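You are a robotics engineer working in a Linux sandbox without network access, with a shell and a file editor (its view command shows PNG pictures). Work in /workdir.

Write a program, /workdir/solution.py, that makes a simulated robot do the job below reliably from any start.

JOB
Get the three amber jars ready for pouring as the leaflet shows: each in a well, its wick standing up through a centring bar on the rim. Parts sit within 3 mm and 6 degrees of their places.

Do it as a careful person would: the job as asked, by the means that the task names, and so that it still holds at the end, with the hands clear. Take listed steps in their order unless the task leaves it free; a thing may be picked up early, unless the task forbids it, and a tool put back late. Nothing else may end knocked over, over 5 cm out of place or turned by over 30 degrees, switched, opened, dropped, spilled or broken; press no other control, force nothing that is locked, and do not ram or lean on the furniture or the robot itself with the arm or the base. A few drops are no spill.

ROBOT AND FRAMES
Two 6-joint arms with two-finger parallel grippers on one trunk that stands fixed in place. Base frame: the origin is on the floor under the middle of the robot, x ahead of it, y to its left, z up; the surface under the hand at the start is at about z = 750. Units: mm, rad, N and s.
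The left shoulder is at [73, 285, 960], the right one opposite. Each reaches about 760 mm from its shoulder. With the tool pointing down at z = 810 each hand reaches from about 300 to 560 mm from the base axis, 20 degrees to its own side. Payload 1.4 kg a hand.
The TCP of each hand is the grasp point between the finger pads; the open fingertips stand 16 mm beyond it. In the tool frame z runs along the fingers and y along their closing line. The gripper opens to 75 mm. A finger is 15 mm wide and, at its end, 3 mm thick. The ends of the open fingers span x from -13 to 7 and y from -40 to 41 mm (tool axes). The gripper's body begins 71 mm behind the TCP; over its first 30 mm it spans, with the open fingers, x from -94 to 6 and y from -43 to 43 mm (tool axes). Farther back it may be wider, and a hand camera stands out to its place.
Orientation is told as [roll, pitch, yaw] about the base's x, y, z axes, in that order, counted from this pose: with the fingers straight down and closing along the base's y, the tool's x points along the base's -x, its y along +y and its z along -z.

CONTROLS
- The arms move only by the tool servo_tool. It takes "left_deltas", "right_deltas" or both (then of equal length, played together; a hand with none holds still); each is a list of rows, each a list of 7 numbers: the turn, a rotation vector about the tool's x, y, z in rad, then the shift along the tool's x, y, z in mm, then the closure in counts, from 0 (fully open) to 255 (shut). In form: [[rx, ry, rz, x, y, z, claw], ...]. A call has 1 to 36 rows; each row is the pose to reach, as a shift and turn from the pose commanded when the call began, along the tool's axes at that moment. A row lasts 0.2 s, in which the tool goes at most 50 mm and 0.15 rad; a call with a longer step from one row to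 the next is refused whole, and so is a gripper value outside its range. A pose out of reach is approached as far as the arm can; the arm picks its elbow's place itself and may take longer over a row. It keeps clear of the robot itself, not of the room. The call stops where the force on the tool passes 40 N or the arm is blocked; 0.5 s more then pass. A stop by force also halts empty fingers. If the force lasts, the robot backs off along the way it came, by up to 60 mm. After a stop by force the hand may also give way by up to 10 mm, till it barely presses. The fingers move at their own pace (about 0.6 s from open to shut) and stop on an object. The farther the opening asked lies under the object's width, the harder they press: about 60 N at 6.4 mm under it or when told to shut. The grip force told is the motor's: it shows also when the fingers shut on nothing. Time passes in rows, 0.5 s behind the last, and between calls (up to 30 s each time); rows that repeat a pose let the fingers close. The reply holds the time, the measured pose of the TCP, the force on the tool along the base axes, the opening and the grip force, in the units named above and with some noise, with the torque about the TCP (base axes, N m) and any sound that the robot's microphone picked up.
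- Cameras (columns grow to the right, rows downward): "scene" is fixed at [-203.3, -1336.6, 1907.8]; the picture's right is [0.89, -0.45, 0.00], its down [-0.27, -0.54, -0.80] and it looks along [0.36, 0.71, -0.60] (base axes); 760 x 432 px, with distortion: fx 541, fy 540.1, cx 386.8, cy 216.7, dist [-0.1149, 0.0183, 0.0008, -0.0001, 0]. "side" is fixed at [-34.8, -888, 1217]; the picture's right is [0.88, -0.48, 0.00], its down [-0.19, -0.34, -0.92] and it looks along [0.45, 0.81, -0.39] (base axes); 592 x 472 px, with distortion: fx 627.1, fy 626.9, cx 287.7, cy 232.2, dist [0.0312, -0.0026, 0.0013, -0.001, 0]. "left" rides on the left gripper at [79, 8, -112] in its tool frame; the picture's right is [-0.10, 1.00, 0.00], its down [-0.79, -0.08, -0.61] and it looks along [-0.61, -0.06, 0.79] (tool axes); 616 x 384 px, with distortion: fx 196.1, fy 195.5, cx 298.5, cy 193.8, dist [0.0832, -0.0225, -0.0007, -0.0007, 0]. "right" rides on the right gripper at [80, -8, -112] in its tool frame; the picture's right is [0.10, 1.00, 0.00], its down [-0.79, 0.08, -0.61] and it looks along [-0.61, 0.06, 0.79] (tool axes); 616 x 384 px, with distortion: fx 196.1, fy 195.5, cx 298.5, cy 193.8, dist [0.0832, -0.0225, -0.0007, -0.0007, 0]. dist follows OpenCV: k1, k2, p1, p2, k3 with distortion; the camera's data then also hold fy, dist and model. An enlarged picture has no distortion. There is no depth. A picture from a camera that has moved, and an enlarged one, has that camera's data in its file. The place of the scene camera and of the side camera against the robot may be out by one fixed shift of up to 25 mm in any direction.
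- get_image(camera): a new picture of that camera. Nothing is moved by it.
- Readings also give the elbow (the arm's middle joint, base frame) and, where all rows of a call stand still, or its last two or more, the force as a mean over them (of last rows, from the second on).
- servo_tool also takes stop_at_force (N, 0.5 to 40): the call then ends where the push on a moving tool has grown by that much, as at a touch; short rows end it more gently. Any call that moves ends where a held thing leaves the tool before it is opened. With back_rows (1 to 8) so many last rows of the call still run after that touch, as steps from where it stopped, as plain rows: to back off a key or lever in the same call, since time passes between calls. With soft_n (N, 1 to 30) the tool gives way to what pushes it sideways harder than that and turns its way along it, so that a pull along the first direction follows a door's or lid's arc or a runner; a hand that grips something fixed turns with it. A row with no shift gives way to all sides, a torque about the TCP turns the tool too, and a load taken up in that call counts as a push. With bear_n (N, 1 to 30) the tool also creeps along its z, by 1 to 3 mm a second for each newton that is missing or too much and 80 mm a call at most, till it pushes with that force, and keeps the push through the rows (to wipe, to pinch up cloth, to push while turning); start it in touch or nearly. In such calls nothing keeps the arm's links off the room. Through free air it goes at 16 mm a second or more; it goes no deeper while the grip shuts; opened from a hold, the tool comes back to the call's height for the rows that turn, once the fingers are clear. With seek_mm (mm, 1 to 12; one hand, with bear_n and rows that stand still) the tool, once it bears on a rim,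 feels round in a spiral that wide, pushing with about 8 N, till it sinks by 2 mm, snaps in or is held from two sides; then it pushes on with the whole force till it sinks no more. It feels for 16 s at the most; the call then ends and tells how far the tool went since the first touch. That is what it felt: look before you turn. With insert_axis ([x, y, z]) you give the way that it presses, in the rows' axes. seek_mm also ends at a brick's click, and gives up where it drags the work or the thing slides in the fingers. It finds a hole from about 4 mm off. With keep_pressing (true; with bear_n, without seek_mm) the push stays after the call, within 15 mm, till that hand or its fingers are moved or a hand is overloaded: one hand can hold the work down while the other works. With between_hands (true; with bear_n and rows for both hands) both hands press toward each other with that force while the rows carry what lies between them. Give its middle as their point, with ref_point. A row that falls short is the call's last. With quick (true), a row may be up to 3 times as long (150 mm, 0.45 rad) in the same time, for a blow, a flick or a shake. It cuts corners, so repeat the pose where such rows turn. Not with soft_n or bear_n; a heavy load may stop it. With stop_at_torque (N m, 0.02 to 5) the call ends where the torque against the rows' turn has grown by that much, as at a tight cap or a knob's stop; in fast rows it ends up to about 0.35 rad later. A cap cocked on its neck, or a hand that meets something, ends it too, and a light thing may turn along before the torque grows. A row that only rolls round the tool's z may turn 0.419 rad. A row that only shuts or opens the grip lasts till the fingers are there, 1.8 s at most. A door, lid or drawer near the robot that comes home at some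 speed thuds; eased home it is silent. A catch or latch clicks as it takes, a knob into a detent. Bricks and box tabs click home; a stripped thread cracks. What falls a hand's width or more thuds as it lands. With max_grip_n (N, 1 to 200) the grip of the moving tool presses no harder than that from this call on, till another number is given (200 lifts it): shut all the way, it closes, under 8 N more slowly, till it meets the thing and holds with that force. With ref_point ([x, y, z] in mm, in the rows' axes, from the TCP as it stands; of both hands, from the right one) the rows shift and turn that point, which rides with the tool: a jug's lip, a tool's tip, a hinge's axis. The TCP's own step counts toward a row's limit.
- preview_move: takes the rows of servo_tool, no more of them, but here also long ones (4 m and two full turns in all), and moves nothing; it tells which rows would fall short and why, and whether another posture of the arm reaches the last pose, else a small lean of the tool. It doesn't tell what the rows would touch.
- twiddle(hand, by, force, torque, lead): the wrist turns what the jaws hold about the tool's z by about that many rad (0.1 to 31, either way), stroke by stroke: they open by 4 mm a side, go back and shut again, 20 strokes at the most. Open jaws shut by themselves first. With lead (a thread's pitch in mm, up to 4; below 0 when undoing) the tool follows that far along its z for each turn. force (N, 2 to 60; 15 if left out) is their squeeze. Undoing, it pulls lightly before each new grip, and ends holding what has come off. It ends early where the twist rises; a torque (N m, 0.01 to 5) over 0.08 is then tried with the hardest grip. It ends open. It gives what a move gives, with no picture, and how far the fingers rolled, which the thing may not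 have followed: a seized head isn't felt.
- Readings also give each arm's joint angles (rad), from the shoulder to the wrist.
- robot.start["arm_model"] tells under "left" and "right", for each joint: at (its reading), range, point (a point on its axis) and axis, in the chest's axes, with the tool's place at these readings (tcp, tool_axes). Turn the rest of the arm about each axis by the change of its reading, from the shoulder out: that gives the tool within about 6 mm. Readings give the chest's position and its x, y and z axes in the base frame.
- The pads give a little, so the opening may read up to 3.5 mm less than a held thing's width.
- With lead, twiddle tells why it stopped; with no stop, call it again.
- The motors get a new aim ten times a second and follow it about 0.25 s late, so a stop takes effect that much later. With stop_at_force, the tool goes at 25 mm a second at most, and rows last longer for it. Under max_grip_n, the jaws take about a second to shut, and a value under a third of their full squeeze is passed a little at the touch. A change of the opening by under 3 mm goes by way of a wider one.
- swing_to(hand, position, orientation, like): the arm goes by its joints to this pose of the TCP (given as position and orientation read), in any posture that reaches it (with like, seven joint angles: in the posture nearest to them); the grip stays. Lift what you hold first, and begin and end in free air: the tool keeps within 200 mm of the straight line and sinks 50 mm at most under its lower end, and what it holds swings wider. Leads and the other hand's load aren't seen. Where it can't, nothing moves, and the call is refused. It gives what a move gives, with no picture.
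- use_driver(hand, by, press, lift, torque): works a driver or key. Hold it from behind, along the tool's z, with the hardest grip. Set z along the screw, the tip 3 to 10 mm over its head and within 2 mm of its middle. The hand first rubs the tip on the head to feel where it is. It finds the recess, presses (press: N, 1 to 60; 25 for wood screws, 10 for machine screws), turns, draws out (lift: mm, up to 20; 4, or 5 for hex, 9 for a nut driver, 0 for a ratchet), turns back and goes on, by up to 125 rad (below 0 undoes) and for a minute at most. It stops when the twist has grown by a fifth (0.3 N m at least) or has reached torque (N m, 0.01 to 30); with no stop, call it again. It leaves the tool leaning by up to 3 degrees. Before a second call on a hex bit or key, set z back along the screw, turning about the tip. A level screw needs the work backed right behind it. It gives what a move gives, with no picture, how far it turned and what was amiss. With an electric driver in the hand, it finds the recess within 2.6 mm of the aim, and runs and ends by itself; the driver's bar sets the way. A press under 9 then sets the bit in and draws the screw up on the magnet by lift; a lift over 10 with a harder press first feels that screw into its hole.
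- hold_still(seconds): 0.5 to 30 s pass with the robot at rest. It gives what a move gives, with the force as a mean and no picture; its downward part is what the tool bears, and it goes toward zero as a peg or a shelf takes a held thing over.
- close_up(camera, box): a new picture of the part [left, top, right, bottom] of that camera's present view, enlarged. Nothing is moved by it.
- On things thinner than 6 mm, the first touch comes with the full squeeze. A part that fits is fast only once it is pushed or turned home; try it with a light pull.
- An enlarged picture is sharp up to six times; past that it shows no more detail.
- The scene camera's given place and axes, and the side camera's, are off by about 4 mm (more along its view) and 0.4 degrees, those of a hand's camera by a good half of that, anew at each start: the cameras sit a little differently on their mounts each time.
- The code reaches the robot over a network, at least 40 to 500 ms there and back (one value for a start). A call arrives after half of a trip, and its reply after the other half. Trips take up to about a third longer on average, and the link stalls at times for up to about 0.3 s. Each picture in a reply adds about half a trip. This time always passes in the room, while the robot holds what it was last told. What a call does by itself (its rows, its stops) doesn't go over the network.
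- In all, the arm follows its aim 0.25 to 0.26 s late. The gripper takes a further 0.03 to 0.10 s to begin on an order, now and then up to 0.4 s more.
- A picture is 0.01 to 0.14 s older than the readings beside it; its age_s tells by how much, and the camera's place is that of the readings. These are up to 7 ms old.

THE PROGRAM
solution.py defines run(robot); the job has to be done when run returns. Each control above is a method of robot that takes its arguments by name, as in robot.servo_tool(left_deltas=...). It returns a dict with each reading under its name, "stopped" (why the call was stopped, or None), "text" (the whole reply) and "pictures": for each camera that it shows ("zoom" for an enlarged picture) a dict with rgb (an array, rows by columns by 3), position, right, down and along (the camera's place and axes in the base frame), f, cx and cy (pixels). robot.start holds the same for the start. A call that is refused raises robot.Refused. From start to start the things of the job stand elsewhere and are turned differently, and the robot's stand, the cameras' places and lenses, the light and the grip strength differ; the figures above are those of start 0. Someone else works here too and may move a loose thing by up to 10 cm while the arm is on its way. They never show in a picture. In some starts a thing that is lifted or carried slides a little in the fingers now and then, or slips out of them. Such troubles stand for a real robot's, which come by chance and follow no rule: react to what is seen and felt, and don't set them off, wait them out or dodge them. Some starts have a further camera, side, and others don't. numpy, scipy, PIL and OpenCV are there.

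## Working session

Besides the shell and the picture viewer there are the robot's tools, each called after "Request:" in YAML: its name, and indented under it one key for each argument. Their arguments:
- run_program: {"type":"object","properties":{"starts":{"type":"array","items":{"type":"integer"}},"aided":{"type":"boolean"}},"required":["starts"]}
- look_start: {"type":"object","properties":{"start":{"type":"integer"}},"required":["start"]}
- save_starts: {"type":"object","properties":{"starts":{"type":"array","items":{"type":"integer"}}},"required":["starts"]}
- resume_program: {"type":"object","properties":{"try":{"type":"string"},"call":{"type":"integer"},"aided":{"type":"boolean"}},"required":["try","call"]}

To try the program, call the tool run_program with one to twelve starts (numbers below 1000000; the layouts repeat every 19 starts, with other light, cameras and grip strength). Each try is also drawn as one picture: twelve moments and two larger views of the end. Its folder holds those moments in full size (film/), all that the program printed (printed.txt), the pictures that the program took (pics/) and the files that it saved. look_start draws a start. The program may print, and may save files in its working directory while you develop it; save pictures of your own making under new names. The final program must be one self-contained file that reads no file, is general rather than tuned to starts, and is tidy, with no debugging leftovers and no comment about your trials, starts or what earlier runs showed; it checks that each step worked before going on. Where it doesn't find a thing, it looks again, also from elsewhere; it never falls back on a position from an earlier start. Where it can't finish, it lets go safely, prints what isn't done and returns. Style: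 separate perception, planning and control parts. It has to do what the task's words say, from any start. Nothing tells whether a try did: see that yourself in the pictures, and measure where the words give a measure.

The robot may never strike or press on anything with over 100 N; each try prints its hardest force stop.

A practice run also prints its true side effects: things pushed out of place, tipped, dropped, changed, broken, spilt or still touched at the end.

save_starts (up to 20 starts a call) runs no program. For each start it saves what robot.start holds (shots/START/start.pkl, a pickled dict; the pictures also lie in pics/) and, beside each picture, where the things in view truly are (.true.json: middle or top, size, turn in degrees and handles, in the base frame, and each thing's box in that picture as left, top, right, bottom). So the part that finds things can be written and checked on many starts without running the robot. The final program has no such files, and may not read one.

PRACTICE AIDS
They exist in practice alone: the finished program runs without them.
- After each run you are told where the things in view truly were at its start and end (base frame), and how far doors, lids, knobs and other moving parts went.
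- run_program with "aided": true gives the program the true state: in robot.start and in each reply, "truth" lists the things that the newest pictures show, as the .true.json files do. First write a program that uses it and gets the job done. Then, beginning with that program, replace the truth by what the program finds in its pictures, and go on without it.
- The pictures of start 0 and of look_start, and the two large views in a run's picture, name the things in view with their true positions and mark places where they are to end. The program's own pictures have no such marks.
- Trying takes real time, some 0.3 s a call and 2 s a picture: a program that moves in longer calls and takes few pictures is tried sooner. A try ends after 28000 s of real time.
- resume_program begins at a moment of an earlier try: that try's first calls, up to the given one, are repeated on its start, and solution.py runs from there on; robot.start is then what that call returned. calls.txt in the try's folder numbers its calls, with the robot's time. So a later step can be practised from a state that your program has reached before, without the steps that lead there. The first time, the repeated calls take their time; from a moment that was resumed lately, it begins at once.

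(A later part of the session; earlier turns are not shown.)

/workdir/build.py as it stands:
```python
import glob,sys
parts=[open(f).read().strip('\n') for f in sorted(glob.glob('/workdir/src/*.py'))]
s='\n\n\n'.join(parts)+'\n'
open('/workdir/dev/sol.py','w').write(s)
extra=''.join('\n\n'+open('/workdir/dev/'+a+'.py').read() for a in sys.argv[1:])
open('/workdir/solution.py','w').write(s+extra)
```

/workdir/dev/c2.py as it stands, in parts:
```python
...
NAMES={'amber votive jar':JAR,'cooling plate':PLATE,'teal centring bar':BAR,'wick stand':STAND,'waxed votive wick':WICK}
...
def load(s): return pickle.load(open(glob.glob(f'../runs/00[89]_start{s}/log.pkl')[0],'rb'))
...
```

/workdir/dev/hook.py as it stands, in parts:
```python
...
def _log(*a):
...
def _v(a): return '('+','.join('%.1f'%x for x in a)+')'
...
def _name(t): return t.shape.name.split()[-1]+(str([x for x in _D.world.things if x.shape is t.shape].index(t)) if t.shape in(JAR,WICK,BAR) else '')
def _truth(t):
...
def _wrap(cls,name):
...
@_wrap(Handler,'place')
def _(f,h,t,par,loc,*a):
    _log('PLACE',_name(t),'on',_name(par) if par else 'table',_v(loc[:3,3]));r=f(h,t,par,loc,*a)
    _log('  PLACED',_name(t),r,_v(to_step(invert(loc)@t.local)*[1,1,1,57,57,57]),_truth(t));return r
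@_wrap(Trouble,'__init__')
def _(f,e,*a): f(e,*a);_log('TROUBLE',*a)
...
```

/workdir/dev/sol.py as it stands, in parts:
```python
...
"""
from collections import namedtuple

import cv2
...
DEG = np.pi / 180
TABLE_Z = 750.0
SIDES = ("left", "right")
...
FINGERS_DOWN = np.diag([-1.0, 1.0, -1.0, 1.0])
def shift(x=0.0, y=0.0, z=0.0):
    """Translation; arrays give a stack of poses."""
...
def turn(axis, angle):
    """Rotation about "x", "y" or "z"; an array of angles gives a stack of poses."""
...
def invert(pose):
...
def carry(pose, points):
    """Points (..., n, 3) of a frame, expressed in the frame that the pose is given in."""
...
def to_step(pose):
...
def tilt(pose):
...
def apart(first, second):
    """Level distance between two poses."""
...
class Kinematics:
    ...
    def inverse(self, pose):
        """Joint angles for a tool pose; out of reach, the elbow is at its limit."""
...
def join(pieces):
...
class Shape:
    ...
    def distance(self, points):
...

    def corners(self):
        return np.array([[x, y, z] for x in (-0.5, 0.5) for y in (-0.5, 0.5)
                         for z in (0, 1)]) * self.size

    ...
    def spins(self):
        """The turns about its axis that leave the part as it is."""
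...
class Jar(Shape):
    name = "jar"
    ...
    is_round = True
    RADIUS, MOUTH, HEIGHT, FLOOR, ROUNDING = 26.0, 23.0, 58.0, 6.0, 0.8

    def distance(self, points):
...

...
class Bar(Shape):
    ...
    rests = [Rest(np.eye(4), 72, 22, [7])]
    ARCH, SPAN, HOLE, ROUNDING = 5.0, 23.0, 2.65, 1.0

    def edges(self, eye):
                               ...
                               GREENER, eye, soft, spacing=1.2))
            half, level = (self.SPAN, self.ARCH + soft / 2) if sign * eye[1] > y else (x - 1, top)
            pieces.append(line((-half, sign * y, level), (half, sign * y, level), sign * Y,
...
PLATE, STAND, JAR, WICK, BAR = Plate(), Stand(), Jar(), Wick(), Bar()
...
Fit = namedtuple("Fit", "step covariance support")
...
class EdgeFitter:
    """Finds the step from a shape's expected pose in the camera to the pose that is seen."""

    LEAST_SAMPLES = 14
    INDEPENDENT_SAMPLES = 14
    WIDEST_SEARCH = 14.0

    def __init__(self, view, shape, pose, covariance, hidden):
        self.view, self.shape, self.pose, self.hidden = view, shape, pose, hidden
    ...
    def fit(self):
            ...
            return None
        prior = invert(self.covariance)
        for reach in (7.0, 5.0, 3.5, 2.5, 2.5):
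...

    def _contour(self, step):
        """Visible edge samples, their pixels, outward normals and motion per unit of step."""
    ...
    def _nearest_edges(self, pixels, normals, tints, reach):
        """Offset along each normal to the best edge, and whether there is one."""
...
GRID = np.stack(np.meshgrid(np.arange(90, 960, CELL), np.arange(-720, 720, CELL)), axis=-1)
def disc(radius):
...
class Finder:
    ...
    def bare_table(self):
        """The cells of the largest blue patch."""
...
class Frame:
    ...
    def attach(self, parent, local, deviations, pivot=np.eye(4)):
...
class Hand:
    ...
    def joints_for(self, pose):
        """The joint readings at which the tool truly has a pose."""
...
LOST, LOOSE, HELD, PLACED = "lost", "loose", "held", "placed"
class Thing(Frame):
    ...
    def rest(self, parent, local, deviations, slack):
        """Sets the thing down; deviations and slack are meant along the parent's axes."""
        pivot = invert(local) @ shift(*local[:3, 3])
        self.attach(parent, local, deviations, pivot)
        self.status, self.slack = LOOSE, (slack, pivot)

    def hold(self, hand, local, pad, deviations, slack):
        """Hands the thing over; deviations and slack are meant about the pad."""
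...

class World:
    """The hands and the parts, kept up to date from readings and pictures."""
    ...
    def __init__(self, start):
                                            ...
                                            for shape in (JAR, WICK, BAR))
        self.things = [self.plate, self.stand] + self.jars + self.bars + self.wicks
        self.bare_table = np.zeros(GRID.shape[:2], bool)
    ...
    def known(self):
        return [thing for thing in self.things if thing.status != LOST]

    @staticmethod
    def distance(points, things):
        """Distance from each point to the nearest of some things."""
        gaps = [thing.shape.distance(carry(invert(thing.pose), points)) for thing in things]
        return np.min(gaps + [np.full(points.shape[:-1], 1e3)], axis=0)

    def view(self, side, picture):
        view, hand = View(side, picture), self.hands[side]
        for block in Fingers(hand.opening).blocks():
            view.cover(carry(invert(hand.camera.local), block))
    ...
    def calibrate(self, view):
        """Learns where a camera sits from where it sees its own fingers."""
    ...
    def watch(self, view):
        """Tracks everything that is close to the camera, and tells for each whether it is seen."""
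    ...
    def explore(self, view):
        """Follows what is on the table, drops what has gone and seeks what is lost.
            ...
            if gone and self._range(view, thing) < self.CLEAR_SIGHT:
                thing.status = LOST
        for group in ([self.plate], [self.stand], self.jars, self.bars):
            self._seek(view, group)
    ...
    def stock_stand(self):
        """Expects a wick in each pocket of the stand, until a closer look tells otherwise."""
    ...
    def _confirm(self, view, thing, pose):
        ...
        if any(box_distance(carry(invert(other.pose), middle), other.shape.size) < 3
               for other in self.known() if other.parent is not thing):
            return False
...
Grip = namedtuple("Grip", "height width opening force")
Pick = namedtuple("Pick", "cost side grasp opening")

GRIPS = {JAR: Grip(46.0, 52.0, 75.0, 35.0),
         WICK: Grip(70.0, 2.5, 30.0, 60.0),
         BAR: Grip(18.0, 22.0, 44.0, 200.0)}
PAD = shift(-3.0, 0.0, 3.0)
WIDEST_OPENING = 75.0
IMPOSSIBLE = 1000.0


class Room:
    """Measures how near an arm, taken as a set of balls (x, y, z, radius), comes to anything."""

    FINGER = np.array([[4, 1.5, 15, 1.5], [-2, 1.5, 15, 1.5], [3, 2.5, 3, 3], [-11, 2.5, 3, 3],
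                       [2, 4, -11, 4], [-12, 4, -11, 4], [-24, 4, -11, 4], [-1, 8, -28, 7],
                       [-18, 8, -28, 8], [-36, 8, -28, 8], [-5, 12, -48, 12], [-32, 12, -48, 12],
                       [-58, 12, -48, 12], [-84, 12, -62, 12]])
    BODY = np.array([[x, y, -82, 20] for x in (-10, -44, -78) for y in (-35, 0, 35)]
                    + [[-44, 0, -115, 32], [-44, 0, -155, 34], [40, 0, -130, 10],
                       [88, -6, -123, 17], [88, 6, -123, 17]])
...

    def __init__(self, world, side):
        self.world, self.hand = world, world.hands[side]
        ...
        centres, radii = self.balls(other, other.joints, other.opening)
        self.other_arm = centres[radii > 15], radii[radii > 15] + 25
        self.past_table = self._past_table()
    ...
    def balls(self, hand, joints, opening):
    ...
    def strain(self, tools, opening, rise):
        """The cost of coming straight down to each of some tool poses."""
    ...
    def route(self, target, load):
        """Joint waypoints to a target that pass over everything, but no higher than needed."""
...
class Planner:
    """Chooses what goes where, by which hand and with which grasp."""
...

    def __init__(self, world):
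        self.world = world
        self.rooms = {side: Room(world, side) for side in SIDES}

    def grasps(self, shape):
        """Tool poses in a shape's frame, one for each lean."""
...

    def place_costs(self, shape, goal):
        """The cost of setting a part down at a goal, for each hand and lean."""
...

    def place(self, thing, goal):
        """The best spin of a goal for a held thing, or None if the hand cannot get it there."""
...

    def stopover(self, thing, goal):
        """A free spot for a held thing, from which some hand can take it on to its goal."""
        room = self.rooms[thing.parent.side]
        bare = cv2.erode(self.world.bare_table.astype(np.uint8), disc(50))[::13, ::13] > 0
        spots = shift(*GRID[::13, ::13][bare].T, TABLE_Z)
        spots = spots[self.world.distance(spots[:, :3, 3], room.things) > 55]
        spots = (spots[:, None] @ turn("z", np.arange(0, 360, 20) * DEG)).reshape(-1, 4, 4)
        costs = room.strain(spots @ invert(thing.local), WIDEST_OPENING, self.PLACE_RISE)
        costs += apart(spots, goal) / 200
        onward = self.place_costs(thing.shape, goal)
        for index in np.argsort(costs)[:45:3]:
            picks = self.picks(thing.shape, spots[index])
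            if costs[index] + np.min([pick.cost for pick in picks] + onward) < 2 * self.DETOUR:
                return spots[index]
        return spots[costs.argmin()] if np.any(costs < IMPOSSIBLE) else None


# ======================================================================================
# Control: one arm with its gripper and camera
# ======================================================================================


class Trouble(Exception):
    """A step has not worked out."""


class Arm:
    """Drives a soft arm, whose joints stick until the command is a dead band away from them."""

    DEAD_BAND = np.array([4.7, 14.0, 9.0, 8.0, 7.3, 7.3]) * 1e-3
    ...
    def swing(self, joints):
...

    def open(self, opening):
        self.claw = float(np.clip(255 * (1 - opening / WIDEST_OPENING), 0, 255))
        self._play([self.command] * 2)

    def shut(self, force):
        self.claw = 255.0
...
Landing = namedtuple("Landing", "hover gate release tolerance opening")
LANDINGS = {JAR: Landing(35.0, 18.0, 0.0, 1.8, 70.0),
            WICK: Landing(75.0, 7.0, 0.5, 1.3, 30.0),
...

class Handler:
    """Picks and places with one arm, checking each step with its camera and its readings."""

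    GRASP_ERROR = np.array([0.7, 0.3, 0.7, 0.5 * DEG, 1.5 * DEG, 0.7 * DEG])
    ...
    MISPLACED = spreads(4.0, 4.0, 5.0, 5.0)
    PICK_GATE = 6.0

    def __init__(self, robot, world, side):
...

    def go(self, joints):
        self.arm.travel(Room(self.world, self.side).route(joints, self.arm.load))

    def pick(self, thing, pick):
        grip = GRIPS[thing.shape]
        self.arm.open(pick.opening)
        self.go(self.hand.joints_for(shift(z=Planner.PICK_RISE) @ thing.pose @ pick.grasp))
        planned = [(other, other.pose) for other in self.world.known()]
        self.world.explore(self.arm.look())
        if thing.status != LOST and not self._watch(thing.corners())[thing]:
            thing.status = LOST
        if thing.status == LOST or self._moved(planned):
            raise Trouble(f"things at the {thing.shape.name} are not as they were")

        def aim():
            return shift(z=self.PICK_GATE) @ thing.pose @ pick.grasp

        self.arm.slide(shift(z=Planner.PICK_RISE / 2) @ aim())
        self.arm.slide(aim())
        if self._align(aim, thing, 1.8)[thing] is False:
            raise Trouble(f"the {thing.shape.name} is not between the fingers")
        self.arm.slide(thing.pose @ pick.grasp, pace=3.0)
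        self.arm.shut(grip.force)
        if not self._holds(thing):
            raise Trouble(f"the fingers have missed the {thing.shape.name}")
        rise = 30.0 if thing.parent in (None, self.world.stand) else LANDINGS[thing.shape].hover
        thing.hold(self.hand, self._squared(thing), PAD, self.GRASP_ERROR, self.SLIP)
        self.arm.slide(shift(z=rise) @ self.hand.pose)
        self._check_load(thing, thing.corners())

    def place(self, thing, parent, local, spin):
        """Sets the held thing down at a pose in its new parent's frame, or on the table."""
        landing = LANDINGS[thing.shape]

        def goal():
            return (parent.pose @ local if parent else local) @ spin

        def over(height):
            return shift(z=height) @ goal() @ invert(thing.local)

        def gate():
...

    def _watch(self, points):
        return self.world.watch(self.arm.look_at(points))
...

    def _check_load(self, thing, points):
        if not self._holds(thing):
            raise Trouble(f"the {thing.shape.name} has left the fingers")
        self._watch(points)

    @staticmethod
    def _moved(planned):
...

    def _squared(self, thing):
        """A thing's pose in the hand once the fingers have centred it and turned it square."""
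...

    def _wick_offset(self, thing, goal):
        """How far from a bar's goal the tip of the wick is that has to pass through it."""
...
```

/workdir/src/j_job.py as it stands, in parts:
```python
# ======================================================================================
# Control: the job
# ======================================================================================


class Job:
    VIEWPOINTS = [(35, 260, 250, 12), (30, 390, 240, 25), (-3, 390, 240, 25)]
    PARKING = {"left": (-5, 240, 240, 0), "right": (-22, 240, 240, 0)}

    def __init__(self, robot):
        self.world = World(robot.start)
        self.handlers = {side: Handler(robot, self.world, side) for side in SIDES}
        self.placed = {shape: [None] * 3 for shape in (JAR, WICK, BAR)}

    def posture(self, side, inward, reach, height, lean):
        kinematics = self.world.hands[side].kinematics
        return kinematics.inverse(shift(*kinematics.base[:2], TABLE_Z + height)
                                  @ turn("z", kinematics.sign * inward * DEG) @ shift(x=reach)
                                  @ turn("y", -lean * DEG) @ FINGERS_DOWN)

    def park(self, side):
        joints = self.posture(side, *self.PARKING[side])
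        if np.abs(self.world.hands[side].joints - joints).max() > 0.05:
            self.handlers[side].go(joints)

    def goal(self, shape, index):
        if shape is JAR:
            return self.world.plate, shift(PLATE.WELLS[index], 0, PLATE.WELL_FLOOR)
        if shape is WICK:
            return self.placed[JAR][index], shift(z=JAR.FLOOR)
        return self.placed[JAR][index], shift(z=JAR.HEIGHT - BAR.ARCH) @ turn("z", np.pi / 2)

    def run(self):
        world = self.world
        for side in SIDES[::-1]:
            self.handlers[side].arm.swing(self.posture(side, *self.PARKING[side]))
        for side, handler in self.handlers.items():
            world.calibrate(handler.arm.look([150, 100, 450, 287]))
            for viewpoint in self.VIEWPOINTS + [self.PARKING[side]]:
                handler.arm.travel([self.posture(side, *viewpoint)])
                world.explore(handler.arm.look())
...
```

View /workdir/pics/a.png

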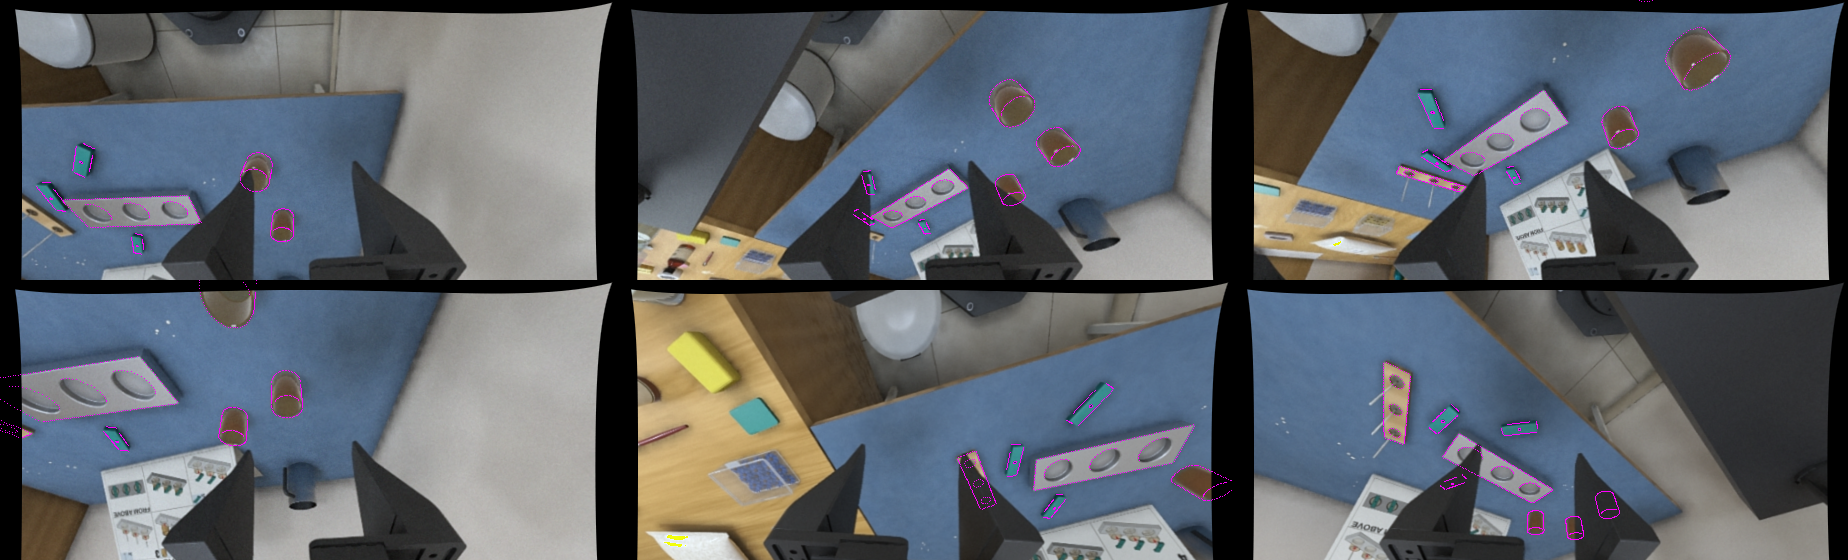

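```bash
cd /workdir && cat > ed.py <<'E'
def sub(f,a,b):
    f='/workdir/src/'+f+'.py' if '/' not in f else f
    s=open(f).read();assert s.count(a)==1,(f,a,s.count(a));open(f,'w').write(s.replace(a,b))
def between(f,a,b,new):
    f='/workdir/src/'+f+'.py' if '/' not in f else f
    s=open(f).read();i=s.index(a);j=s.index(b,i) if b else len(s);open(f,'w').write(s[:i]+new+s[j:])
E
python - <<'E'
from ed import *
sub('b_shapes','26.0, 23.0, 58.0, 6.0, 0.8','26.0, 23.0, 58.0, 7.0, 0.8')
sub('b_shapes','ARCH, SPAN, HOLE, ROUNDING = 5.0','ARCH, SPAN, HOLE, ROUNDING = 6.0')
sub('b_shapes','self.ARCH + soft / 2','self.ARCH - soft / 2')
# edge swell
between('c_vision','        prior = invert(self.covariance)','    def _contour','''        prior = invert(block_diag(self.covariance, self.SWELL ** 2))
        for reach in (7.0, 5.0, 3.5, 2.5, 2.5):
            edges, pixels, normals, motion = self._contour(step)
            if len(pixels) < self.LEAST_SAMPLES:
                return None
            offsets, found = self._nearest_edges(pixels, normals, edges.tints, reach)
            slopes = np.c_[np.einsum("nk,nkj->nj", normals, motion), np.ones(len(pixels))]
            offsets += slopes[:, :6] @ step
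            depth = np.median(carry(self.pose, edges.points)[:, 2])
            noise = np.hypot(0.45, 0.1 * self.view.focal / depth)
            share = min(1.0, self.INDEPENDENT_SAMPLES / len(pixels)) / noise ** 2
            solution = np.r_[step, 0]
            for width in np.linspace(reach / 1.5, reach / 3.5, 4):
                weights = found * share / (1 + ((offsets - slopes @ solution) / width) ** 2) ** 2
                information = prior + slopes.T @ (weights[:, None] * slopes)
                solution = np.linalg.solve(information, slopes.T @ (weights * offsets))
            step = solution[:6]
        support = np.mean(found & (np.abs(offsets - slopes @ solution) < 2.5 * noise))
        return Fit(step, invert(information)[:6, :6], support)

''')
sub('c_vision','''    """Finds the step from a shape's expected pose in the camera to the pose that is seen."""

''','''    """Finds the step from a shape's expected pose in the camera to the pose that is seen.

    Blur may swell or shrink the whole outline by a part of a pixel, which is fitted as well.
    """

    SWELL = 0.4
''')
# world
sub('f_world','''        pivot = invert(local) @ shift(*local[:3, 3])
        self.attach(parent, local, deviations, pivot)
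        self.status, self.slack = LOOSE, (slack, pivot)
''','''        pivot = invert(local) @ shift(*local[:3, 3])
        telling = np.r_[np.ones(5), np.sin(tilt(local)) if self.shape.is_round else 1]
        self.attach(parent, local, deviations * telling, pivot)
        self.status, self.slack = LOOSE, (slack * telling, pivot)
''')
sub('f_world','''    def corners(self):
''','''    def chain(self):
        """The thing and the things that it stands in."""
        return [self] + (self.parent.chain() if isinstance(self.parent, Thing) else [])

    def corners(self):
''')
sub('f_world','''        return [thing for thing in self.things if thing.status != LOST]
''','''        return [thing for thing in self.things
                if all(link.status != LOST for link in thing.chain())]

    def seats(self, shape):
        """The places that the leaflet gives to the things of a shape."""
        if shape is JAR:
            return [Seat(self.plate, shift(x, 0, PLATE.WELL_FLOOR)) for x in PLATE.WELLS]
        across = shift(z=JAR.HEIGHT - BAR.ARCH) @ turn("z", np.pi / 2)
        return [Seat(jar, across if shape is BAR else shift(z=JAR.FLOOR))
                for jar in self.jars if jar.status == PLACED]
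''')
sub('f_world','''        self.things = [self.plate''','''        self.parts = {JAR: self.jars, WICK: self.wicks, BAR: self.bars}
        self.things = [self.plate''')
sub('f_world','''class World:''','''class Seat:
    """A place for a thing, in the frame of a parent thing or, with none, on the table."""

    def __init__(self, parent, local):
        self.parent, self.local = parent, local

    @property
    def pose(self):
        return self.parent.pose @ self.local if self.parent else self.local

    def misfit(self, thing):
        """A thing's error as a share of the 3 mm and 6 degrees that are allowed."""
        errors = invert(self.pose @ thing.shape.spins()) @ thing.pose
        angles = (tilt(errors) if thing.shape.is_round
                  else Rotation.from_matrix(errors[:, :3, :3]).magnitude())
        return max(np.linalg.norm(errors[0, :3, 3]) / 3, angles.min() / (6 * DEG))


class World:''')
sub('f_world','for other in self.known() if other.parent is not thing)','for other in self.known())')

# planner
f='g_planner'
sub(f,'''Pick = namedtuple("Pick", "cost side grasp opening")
''','''Pick = namedtuple("Pick", "cost side grasp opening")
Obstacle = namedtuple("Obstacle", "shape pose")
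''')
sub(f,'''IMPOSSIBLE = 1000.0
''','''IMPOSSIBLE = 1000.0
PARKING = {"left": (-5, 240, 240, 0), "right": (-22, 240, 240, 0)}
OUTLOOKS = [(35, 260, 250, 12), (30, 390, 240, 25), (-3, 390, 240, 25)]


def posture(hand, inward, reach, height, lean):
    """Joint angles that hold a hand out from its shoulder; the angles given are in degrees."""
    kinematics = hand.kinematics
    return kinematics.inverse(shift(*kinematics.base[:2], TABLE_Z + height)
                              @ turn("z", kinematics.sign * inward * DEG) @ shift(x=reach)
                              @ turn("y", -lean * DEG) @ FINGERS_DOWN)
''')
between(f,'    def __init__(self, world, side):','        self.other_arm','''    def __init__(self, world, side, foreseen=()):
        self.world, self.hand = world, world.hands[side]
        self.things = [thing for thing in world.known() if thing.chain()[-1].status != HELD]
        self.things += foreseen
        other = next(hand for hand in world.hands.values() if hand is not self.hand)
        centres, radii = self.balls(other, posture(other, *PARKING[other.side]), WIDEST_OPENING)
''')
between(f,'    def __init__(self, world):\n        self.world = world\n        self.rooms','    def grasps','''    def __init__(self, world, foreseen=()):
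        self.world = world
        self.rooms = {side: Room(world, side, foreseen) for side in SIDES}

    def later(self):
        """A planner for the time when the jars and their wicks stand in the plate."""
        return Planner(self.world, [Obstacle(shape, seat.pose @ shift(z=z))
                                    for seat in self.world.seats(JAR)
                                    for shape, z in ((JAR, 0), (WICK, JAR.FLOOR))])

''')
between(f,'    def place_costs','    def place(self','''    def best_pick(self, thing):
        return min(self.picks(thing.shape, thing.pose), key=lambda pick: pick.cost)

    def hemmed_in(self, thing):
        """Whether a thing will be much harder to take once the plate is full."""
        return self.later().best_pick(thing).cost > self.best_pick(thing).cost + 2.5

    def place_costs(self, shape, goal):
        """The cost of setting a part down at a goal, for each hand and lean."""
        tools = goal @ shape.spins()[:, None] @ self.grasps(shape)
        opening = GRIPS[shape].width + 4
        return np.concatenate([room.strain(tools, opening, self.PLACE_RISE).min(axis=0)
                               for room in self.rooms.values()])

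    def assign(self, things, seats):
        """The next thing to move, its seat and the Pick; None if none is in reach."""
        picks = [self.picks(thing.shape, thing.pose) for thing in things]
        places = np.minimum([self.place_costs(things[0].shape, seat.pose) for seat in seats],
                            self.DETOUR)
        costs = np.array([[pick.cost for pick in row] for row in picks])[:, None] + places
        pairs = zip(*linear_sum_assignment(costs.min(axis=2)))
        thing, seat = min(pairs, key=lambda pair: costs[pair].min())
        pick = picks[thing][costs[thing, seat].argmin()]
        return (things[thing], seats[seat], pick) if pick.cost < IMPOSSIBLE else None

''')
between(f,'    def stopover',None,'''    def stopover(self, thing, goal):
        """A free spot for a held thing, from which some hand can take it on to its goal."""
        room = self.rooms[thing.parent.side]
        bare = cv2.erode(self.world.bare_table.astype(np.uint8), disc(50))[::13, ::13] > 0
        spots = shift(*GRID[::13, ::13][bare].T, TABLE_Z)
        spots = spots[self.world.distance(spots[:, :3, 3], room.things) > 55]
        spots = (spots[:, None] @ turn("z", np.arange(0, 360, 20) * DEG)).reshape(-1, 4, 4)
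        costs = room.strain(spots @ invert(thing.local), WIDEST_OPENING, self.PLACE_RISE)
        costs += apart(spots, goal) / 200
        planner = self.later() if thing.shape is BAR else self
        onward = planner.place_costs(thing.shape, goal)
        for index in np.argsort(costs)[:45:3]:
            picks = planner.picks(thing.shape, spots[index])
            if costs[index] + np.min([pick.cost for pick in picks] + onward) < self.DETOUR:
                return spots[index]
        return spots[costs.argmin()] if np.any(costs < IMPOSSIBLE) else None

    def vantages(self, side, point, distance):
        """Postures that point a hand at a point from well separated directions, the best first."""
        yaws, leans = (np.ravel(grid) * DEG for grid in np.mgrid[-120:121:15, -20:41:10])
        tools = (shift(*point) @ turn("z", yaws) @ turn("y", -leans) @ shift(z=distance)
                 @ FINGERS_DOWN)
        costs = self.rooms[side].strain(tools, WIDEST_OPENING, 0.0) + 2 * leans ** 2
        postures = []
        while costs.min() < self.DETOUR:
            postures.append(self.world.hands[side].joints_for(tools[costs.argmin()]))
            costs[np.abs(yaws - yaws[costs.argmin()]) < 50 * DEG] = IMPOSSIBLE
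        return postures
''')

sub('h_arm','''    def open(self, opening):
        self.claw = float(np.clip(255 * (1 - opening / WIDEST_OPENING), 0, 255))
        self._play([self.command] * 2)
''','''    def open(self, opening):
        self.claw = float(np.clip(255 * (1 - opening / WIDEST_OPENING), 0, 255))
        if abs(opening - self.hand.opening) > 1.5:
            self._play([self.command] * 2)
''')
f='i_handler'
between(f,'LANDINGS =','\n\nclass Handler','''LANDINGS = {JAR: Landing(35.0, 18.0, -2.0, 2.2, 70.0),
            WICK: Landing(75.0, 7.0, 0.3, 1.6, 30.0),
            BAR: Landing(80.0, 40.0, -0.5, 2.0, 30.0)}
''')
between(f,'    def go(self','    def _watch','''    def go(self, joints):
        if np.abs(self.hand.joints - joints).max() > 0.03:
            self.arm.travel(Room(self.world, self.side).route(joints, self.arm.load))

    def pick(self, thing, pick):
        self.arm.open(pick.opening)
        self.go(self.hand.joints_for(shift(z=Planner.PICK_RISE) @ thing.pose @ pick.grasp))
        self._look_round()
        self._expect(thing, self._watch(thing.corners()))

        def aim():
            return shift(z=self.PICK_GATE) @ thing.pose @ pick.grasp

        self.arm.slide(shift(z=Planner.PICK_RISE / 2) @ aim())
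        self.arm.slide(aim())
        self._expect(thing, self._align(aim, thing, 2.0))
        self.arm.slide(thing.pose @ pick.grasp, pace=3.0)
        self.arm.shut(GRIPS[thing.shape].force)
        if not self._holds(thing):
            self.arm.open(pick.opening)
            raise Trouble(f"the fingers have missed the {thing.shape.name}")
        rise = 28.0 if thing.parent in (None, self.world.stand) else LANDINGS[thing.shape].hover
        thing.hold(self.hand, self._squared(thing), PAD, self.GRASP_ERROR, self.SLIP)
        self.arm.slide(shift(z=rise) @ self.hand.pose)
        self._check_load(thing, thing.corners())

    def place(self, thing, seat, spin):
        """Sets the held thing down in a seat and looks how it has come to rest."""
        landing = LANDINGS[thing.shape]

        def over(height):
            return shift(z=height) @ seat.pose @ spin @ invert(thing.local)

        def gate():
            return shift(*self._wick_offset(thing, seat)) @ over(landing.gate)

        self.go(self.hand.joints_for(over(landing.hover)))
        self._look_round()
        both = np.vstack([thing.corners(), carry(seat.pose, thing.shape.corners())])
        self._check_seat(seat, self._check_load(thing, both))
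        self.arm.slide(shift(z=landing.hover - landing.gate - 10) @ gate())
        for _ in range(3):
            self.arm.settle(gate(), 0.6 * landing.tolerance)
            self._align(gate, thing, 0.75 * landing.tolerance)
            self.arm.slide(over(landing.release), pace=3.0)
            self._check_load(thing, thing.corners())
            height = (thing.pose - seat.pose)[2, 3]
            if apart(thing.pose, seat.pose) < landing.tolerance and height < landing.tolerance:
                break
        self.arm.open(landing.opening)
        thing.rest(seat.parent, seat.local, self.RELEASE_ERROR, self.MISPLACED)
        self.arm.slide(shift(z=Planner.PICK_RISE) @ self.hand.pose)
        self._expect(thing, self._watch(thing.corners()))

    def recover(self):
        """After a mishap, rises into free air and takes up the command of the arm again."""
        thing = self.arm.load
        if thing and not self._holds(thing):
            thing.lose()
        floor = thing.corners()[:, 2].min() if thing else self.hand.pose[2, 3] - 40
        rise = TABLE_Z + self.FREE_AIR - floor
        if rise > 5:
            self.arm.slide(shift(z=rise) @ self.hand.pose, pace=10.0)
        if not self.arm.command_known:
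            self.arm.swing(self.hand.joints)

    def _look_round(self):
        planned = [(thing, thing.pose) for thing in self.world.known()]
        self.world.explore(self.arm.look())
        for thing, pose in planned:
            if thing.status == LOST or apart(thing.pose, pose) > 20:
                raise Trouble(f"the {thing.shape.name} has been moved")

    @staticmethod
    def _expect(thing, seen):
        if not seen.get(thing):
            thing.lose()
            raise Trouble(f"the {thing.shape.name} is not seen where it should be")

    def _check_seat(self, seat, seen):
        """A bar may only come down on a wick that still stands in the middle of its jar."""
        for wick in self.world.wicks:
            if wick.status == PLACED and wick.parent is seat.parent:
                self._expect(wick, seen)
                if Seat(wick.parent, shift(z=JAR.FLOOR)).misfit(wick) > 1.2:
                    wick.status = LOOSE
                    raise Trouble("a wick no longer stands in the middle of its jar")

''')
between(f,'    def _check_load','    def _squared','''    def _check_load(self, thing, points):
        if not self._holds(thing):
            raise Trouble(f"the {thing.shape.name} has left the fingers")
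        return self._watch(points)

''')
between(f,'    def _wick_offset',None,'''    def _wick_offset(self, thing, seat):
        """How far from a bar's seat the tip of the wick is that has to pass through the bar."""
        for wick in self.world.wicks if thing.shape is BAR else []:
            if wick.status == PLACED and wick.parent is seat.parent:
                return (wick.pose @ shift(z=WICK.HEIGHT) - seat.pose)[:2, 3]
        return np.zeros(2)
''')
sub(f,'    PICK_GATE = 6.0\n','    PICK_GATE, FREE_AIR = 6.0, 85.0\n')
sub('f_world','''    def chain(self):''','''    def lose(self):
        """Gives the thing up; its last pose tells where to begin looking."""
        self.parent, self.local, self.status = None, self.pose, LOST

    def chain(self):''')
sub('f_world','''                thing.status = LOST
        for group''','''                thing.lose()
        for group''')
open('src/j_job.py','w').write('''# ======================================================================================
# Control: the job
# ======================================================================================


class Job:
    """Always does the next thing that the state of the table calls for."""

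    MOST_STEPS = 45
    MOST_SEARCHES = 2

    def __init__(self, robot):
        self.mishaps = (Trouble, robot.Refused)
        self.world = World(robot.start)
        self.handlers = {side: Handler(robot, self.world, side) for side in SIDES}
        self.active = self.handlers["left"]
        self.landings = Counter()
        self.vain_searches = 0
        self.surveyed = False

    def run(self):
        steady = True
        for _ in range(self.MOST_STEPS):
            try:
                if not steady:
                    self.active.recover()
                steady = True
                if not self._step() and self._inspect():
                    break
            except self.mishaps as mishap:
                print(f"Taking stock again: {mishap}.")
                steady = False
        self._finish()

    def _step(self):
        """Moves one part or looks for what is lost; False if nothing more can be done."""
        world = self.world
        if not self.surveyed:
            self._survey()
        if self.active.arm.load:
            self._deliver(self.active.arm.load)
            return True
        if len(world.known()) < len(world.things) and self.vain_searches < self.MOST_SEARCHES:
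            self.vain_searches = 0 if self._search() else self.vain_searches + 1
            return True
        if world.plate.status == LOST:
            return False
        planner = Planner(world)
        for bar in world.bars:
            if self._is_in_the_way(bar, planner):
                self._take_turn((pick := planner.best_pick(bar)).side).pick(bar, pick)
                self._set_aside(bar)
                return True
        for shape, parts in world.parts.items():
            seats = self._open_seats(shape)
            loose = [part for part in parts if part.status == LOOSE and part in world.known()]
            for part, seat in product(loose, seats):
                if apart(part.pose, seat.pose) < 2 * JAR.RADIUS:
                    loose = [part]
            if seats and loose and (choice := planner.assign(loose, seats)):
                part, seat, pick = choice
                self._take_turn(pick.side).pick(part, pick)
                self._deliver(part, seat)
                return True
        return False

    def _is_filled(self, seat, shape):
        return any(part.status == PLACED and apart(part.pose, seat.pose) < JAR.RADIUS
                   for part in self.world.parts[shape])

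    def _open_seats(self, shape):
        return [seat for seat in self.world.seats(shape) if not self._is_filled(seat, shape)
                and (shape is not BAR or self._is_filled(seat, WICK))]

    def _is_in_the_way(self, bar, planner):
        """Whether a bar covers a jar that lacks its wick, or lies where jars will hem it in."""
        if bar.status == LOST:
            return False
        if not self.world.seats(WICK):
            return planner.hemmed_in(bar)
        return (any(bar.parent is seat.parent for seat in self._open_seats(WICK))
                and planner.best_pick(bar).cost < IMPOSSIBLE)

    def _deliver(self, part, seat=None):
        """Brings a held part to a seat or, if that cannot be done now, to a spot on the table."""
        seats = [seat] if seat else self._open_seats(part.shape)
        planner = Planner(self.world)
        for seat in sorted(seats, key=lambda seat: apart(seat.pose, part.pose)):
            spin = planner.place(part, seat.pose)
            if spin is not None and self.world.plate.status != LOST:
                self.active.place(part, seat, spin)
                self.landings[part] += 1
                if seat.misfit(part) < 0.65 + 0.1 * self.landings[part]:
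                    part.status = PLACED
                return
        self._set_aside(part, seat)

    def _set_aside(self, part, seat=None):
        above_plate = self.world.plate.pose @ shift(z=JAR.HEIGHT) @ turn("z", np.pi / 2)
        spot = Planner(self.world).stopover(part, seat.pose if seat else above_plate)
        if spot is None:
            raise Trouble(f"there is no room to set the {part.shape.name} down")
        self.active.place(part, Seat(None, spot), np.eye(4))

    def _take_turn(self, side):
        """Parks the arm that has been working, if it is the other one's turn."""
        if side != self.active.side:
            self._park()
            self.active = self.handlers[side]
        return self.active

    def _park(self):
        self.active.go(posture(self.active.hand, *PARKING[self.active.side]))

    def _survey(self):
        for side in reversed(SIDES):
            self.handlers[side].arm.swing(posture(self.world.hands[side], *PARKING[side]))
        for side, self.active in self.handlers.items():
            arm = self.active.arm
            self.world.calibrate(arm.look([150, 100, 450, 287]))
            for outlook in OUTLOOKS + [PARKING[side]]:
                arm.travel([posture(arm.hand, *outlook)])
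                self.world.explore(arm.look())
        self.world.stock_stand()
        self.surveyed = True

    def _search(self):
        """Looks where the lost things were last, then all over; True once all are found."""
        world, planner = self.world, Planner(self.world)
        lost = [thing for thing in world.things if thing.status == LOST]
        for side in sorted(SIDES, key=lambda side: side != self.active.side):
            near = [joints for thing in lost
                    for joints in planner.vantages(side, [*thing.pose[:2, 3], TABLE_Z], 150.0)[:2]]
            far = [posture(world.hands[side], *outlook) for outlook in OUTLOOKS + [PARKING[side]]]
            for joints in near + far:
                self._take_turn(side).go(joints)
                self.active.arm.open(WIDEST_OPENING)
                world.explore(self.active.arm.look())
                if len(world.known()) == len(world.things):
                    return True
        return False

    def _inspect(self):
        """Looks at the placed parts once more; False if any of them needs doing again."""
        world, arm = self.world, self.active.arm
        doubted = [part for part in world.known() if part.status == PLACED]
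        middle = (world.plate.pose @ shift(z=JAR.HEIGHT))[:3, 3]
        for joints in Planner(world).vantages(arm.side, middle, 110.0)[:3]:
            if doubted:
                self.active.go(joints)
                arm.open(WIDEST_OPENING)
                seen = world.watch(arm.look_at(np.vstack([part.corners() for part in doubted])))
                doubted = [part for part in doubted if not seen[part]
                           or min(seat.misfit(part) for seat in world.seats(part.shape)) > 1]
        for part in doubted:
            part.status = LOOSE
        return not doubted

    def _finish(self):
        for _ in range(3):
            try:
                self.active.recover()
                if self.active.arm.load:
                    self._set_aside(self.active.arm.load)
                self._park()
                break
            except self.mishaps as mishap:
                print(f"While clearing the hands: {mishap}.")
        for shape, parts in self.world.parts.items():
            missing = sum(part.status != PLACED for part in parts)
            print(f"Not done: {missing} of the {shape.name}s not in place." if missing
                  else f"All {shape.name}s are in place.")


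def run(robot):
    Job(robot).run()
''')
sub('a_geometry','from collections import namedtuple\n','from collections import Counter, namedtuple\nfrom itertools import product\n')
between('/workdir/dev/hook.py',"def _(f,h,t,par,loc,*a):","@_wrap(Trouble",'''def _(f,h,t,seat,*a):
    par,loc=seat.parent,seat.local;_log('PLACE',_name(t),'on',_name(par) if par else 'table',_v(loc[:3,3]));r=f(h,t,seat,*a)
    _log('  PLACED',_name(t),'%.2f'%seat.misfit(t),_v(to_step(invert(loc)@t.local)*[1,1,1,57,57,57]),_truth(t));return r
for _n in('_search','_inspect','_finish'):
    @_wrap(Job,_n)
    def _(f,j,_n=_n):
        _log('JOB',_n,[_name(t) for t in j.world.things if t.status==LOST]);r=f(j);_log('JOB',_n,'->',r,' '.join('%s:%.1f'%(_name(t),min(s.misfit(t) for s in j.world.seats(t.shape))) for t in j.world.things[2:] if _n=='_inspect' and j.world.seats(t.shape)));return r
''')
E
cat > dev/p1.py <<'E'
from c2 import *
def world(s):
    w=pickle.load(open(f'/tmp/w{s}.pkl','rb'))
    for t in w.things: t.shape={x.name:x for x in NAMES.values()}[t.shape.name]
    w.parts={JAR:w.jars,WICK:w.wicks,BAR:w.bars};w.stock_stand();return w
if __name__=='__main__':
  for s in map(int,sys.argv[1:] or range(19)):
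    w=world(s);P=Planner(w);L=P.later()
    print(s,[(round(float(P.best_pick(b).cost),1),round(float(L.best_pick(b).cost),1)) for b in w.bars+w.wicks+w.jars],[len(L.vantages(h,(w.plate.pose@shift(z=58))[:3,3],110.)) for h in SIDES])
E
python build.py hook; cd dev; (python p1.py 0 1 2 3 4 5 6 7 8 9 > /tmp/a & python p1.py 10 11 12 13 14 15 16 17 18 >/tmp/b; wait); cat /tmp/a /tmp/b
```

```text
0 [(0.8, 0.8), (1.0, 1.0), (1.1, 1.1), (0.8, 0.8), (0.7, 0.7), (0.7, 0.7), (0.8, 0.8), (0.8, 0.8), (0.8, 0.8)] [4, 4]
1 [(1.1, 1.2), (2.0, 1000.0), (0.8, 0.8), (0.7, 0.7), (0.7, 0.7), (0.7, 0.7), (1.0, 1.0), (0.8, 0.8), (0.8, 0.8)] [2, 4]
2 [(0.8, 0.8), (1.8, 1.8), (1.3, 1.3), (0.7, 0.7), (0.7, 0.7), (0.7, 0.7), (0.8, 0.8), (0.8, 0.8), (0.9, 0.9)] [3, 4]
3 [(1.4, 1.4), (3.6, 3.6), (1.0, 1.0), (0.7, 0.7), (0.7, 0.7), (0.7, 0.7), (1.0, 1.2), (0.8, 0.8), (0.8, 0.8)] [1, 4]
4 [(0.8, 0.8), (0.8, 0.8), (1.3, 1.9), (0.7, 0.7), (0.7, 0.7), (0.7, 0.7), (0.8, 0.8), (0.8, 0.8), (0.9, 0.9)] [4, 4]
5 [(1.2, 1.2), (1.5, 1.5), (0.9, 0.9), (0.7, 0.7), (0.7, 0.7), (0.7, 0.7), (0.8, 0.8), (1.2, 1.2), (0.8, 0.8)] [4, 4]
6 [(0.9, 0.9), (1.6, 1.6), (2.3, 2.6), (0.7, 0.7), (0.7, 0.7), (0.9, 0.9), (0.8, 0.8), (0.8, 0.8), (0.9, 0.9)] [4, 4]
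7 [(2.1, 2.1), (1.7, 1.8), (1.3, 1.3), (0.7, 0.7), (0.7, 0.7), (0.7, 0.7), (0.8, 0.8), (0.8, 0.8), (0.8, 0.8)] [4, 4]
8 [(6.8, 6.8), (1.0, 1.5), (0.8, 0.8), (0.9, 0.9), (0.9, 0.9), (1.0, 1.1), (0.8, 0.8), (0.9, 0.9), (0.8, 0.8)] [5, 1]
9 [(0.9, 0.9), (1.2, 1.2), (0.9, 0.9), (0.7, 0.7), (0.7, 0.7), (0.7, 0.7), (0.8, 0.8), (1.1, 1.1), (1.4, 1.8)] [4, 4]
10 [(0.9, 0.9), (0.9, 1.3), (0.8, 0.8), (0.7, 0.7), (0.7, 0.7), (0.7, 0.7), (0.8, 0.8), (0.8, 0.8), (0.8, 0.8)] [4, 4]
11 [(1.0, 1.0), (0.8, 0.9), (1.1, 1.1), (0.7, 0.7), (0.8, 0.8), (1.0, 1.0), (0.8, 0.8), (0.8, 0.8), (1.0, 1.0)] [4, 4]
12 [(2.8, 2.8), (1.2, 1.2), (1.2, 1.2), (0.7, 0.7), (0.7, 0.7), (0.7, 0.7), (1.4, 1.4), (0.8, 0.8), (0.8, 0.8)] [1, 1]
13 [(3.8, 3.8), (0.8, 0.8), (1.1, 1.1), (0.7, 0.7), (0.7, 0.7), (0.8, 0.8), (0.8, 0.8), (0.8, 0.8), (1.0, 1.3)] [4, 4]
14 [(1.9, 1.9), (0.8, 0.8), (1.6, 1.6), (0.7, 0.7), (0.7, 0.7), (0.7, 0.7), (0.9, 0.9), (0.9, 0.9), (0.8, 0.8)] [4, 4]
15 [(1.6, 1.6), (1.3, 1.3), (1.3, 1.3), (0.7, 0.7), (0.8, 0.8), (1.1, 1.1), (0.8, 0.8), (0.8, 0.8), (1.2, 1.6)] [4, 3]
16 [(2.6, 2.6), (2.7, 2.7), (0.8, 0.8), (0.7, 0.7), (0.7, 0.7), (0.7, 0.7), (0.8, 0.8), (0.8, 0.8), (0.8, 0.8)] [1, 1]
17 [(1.8, 1.8), (1.3, 1.3), (1.7, 1.7), (0.7, 0.7), (0.7, 0.7), (0.8, 0.8), (0.8, 0.8), (0.8, 0.8), (0.9, 1.1)] [4, 4]
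18 [(0.9, 0.9), (1.3, 1.3), (1.1, 1.1), (0.7, 0.7), (0.7, 0.7), (0.8, 0.8), (1.0, 1.1), (0.8, 0.8), (0.8, 0.8)] [4, 4]
```

```bash
cd /workdir && sed -i 's/-20:41:10/-20:61:10/' src/g_planner.py && python build.py hook
```

```text
(no output)
```

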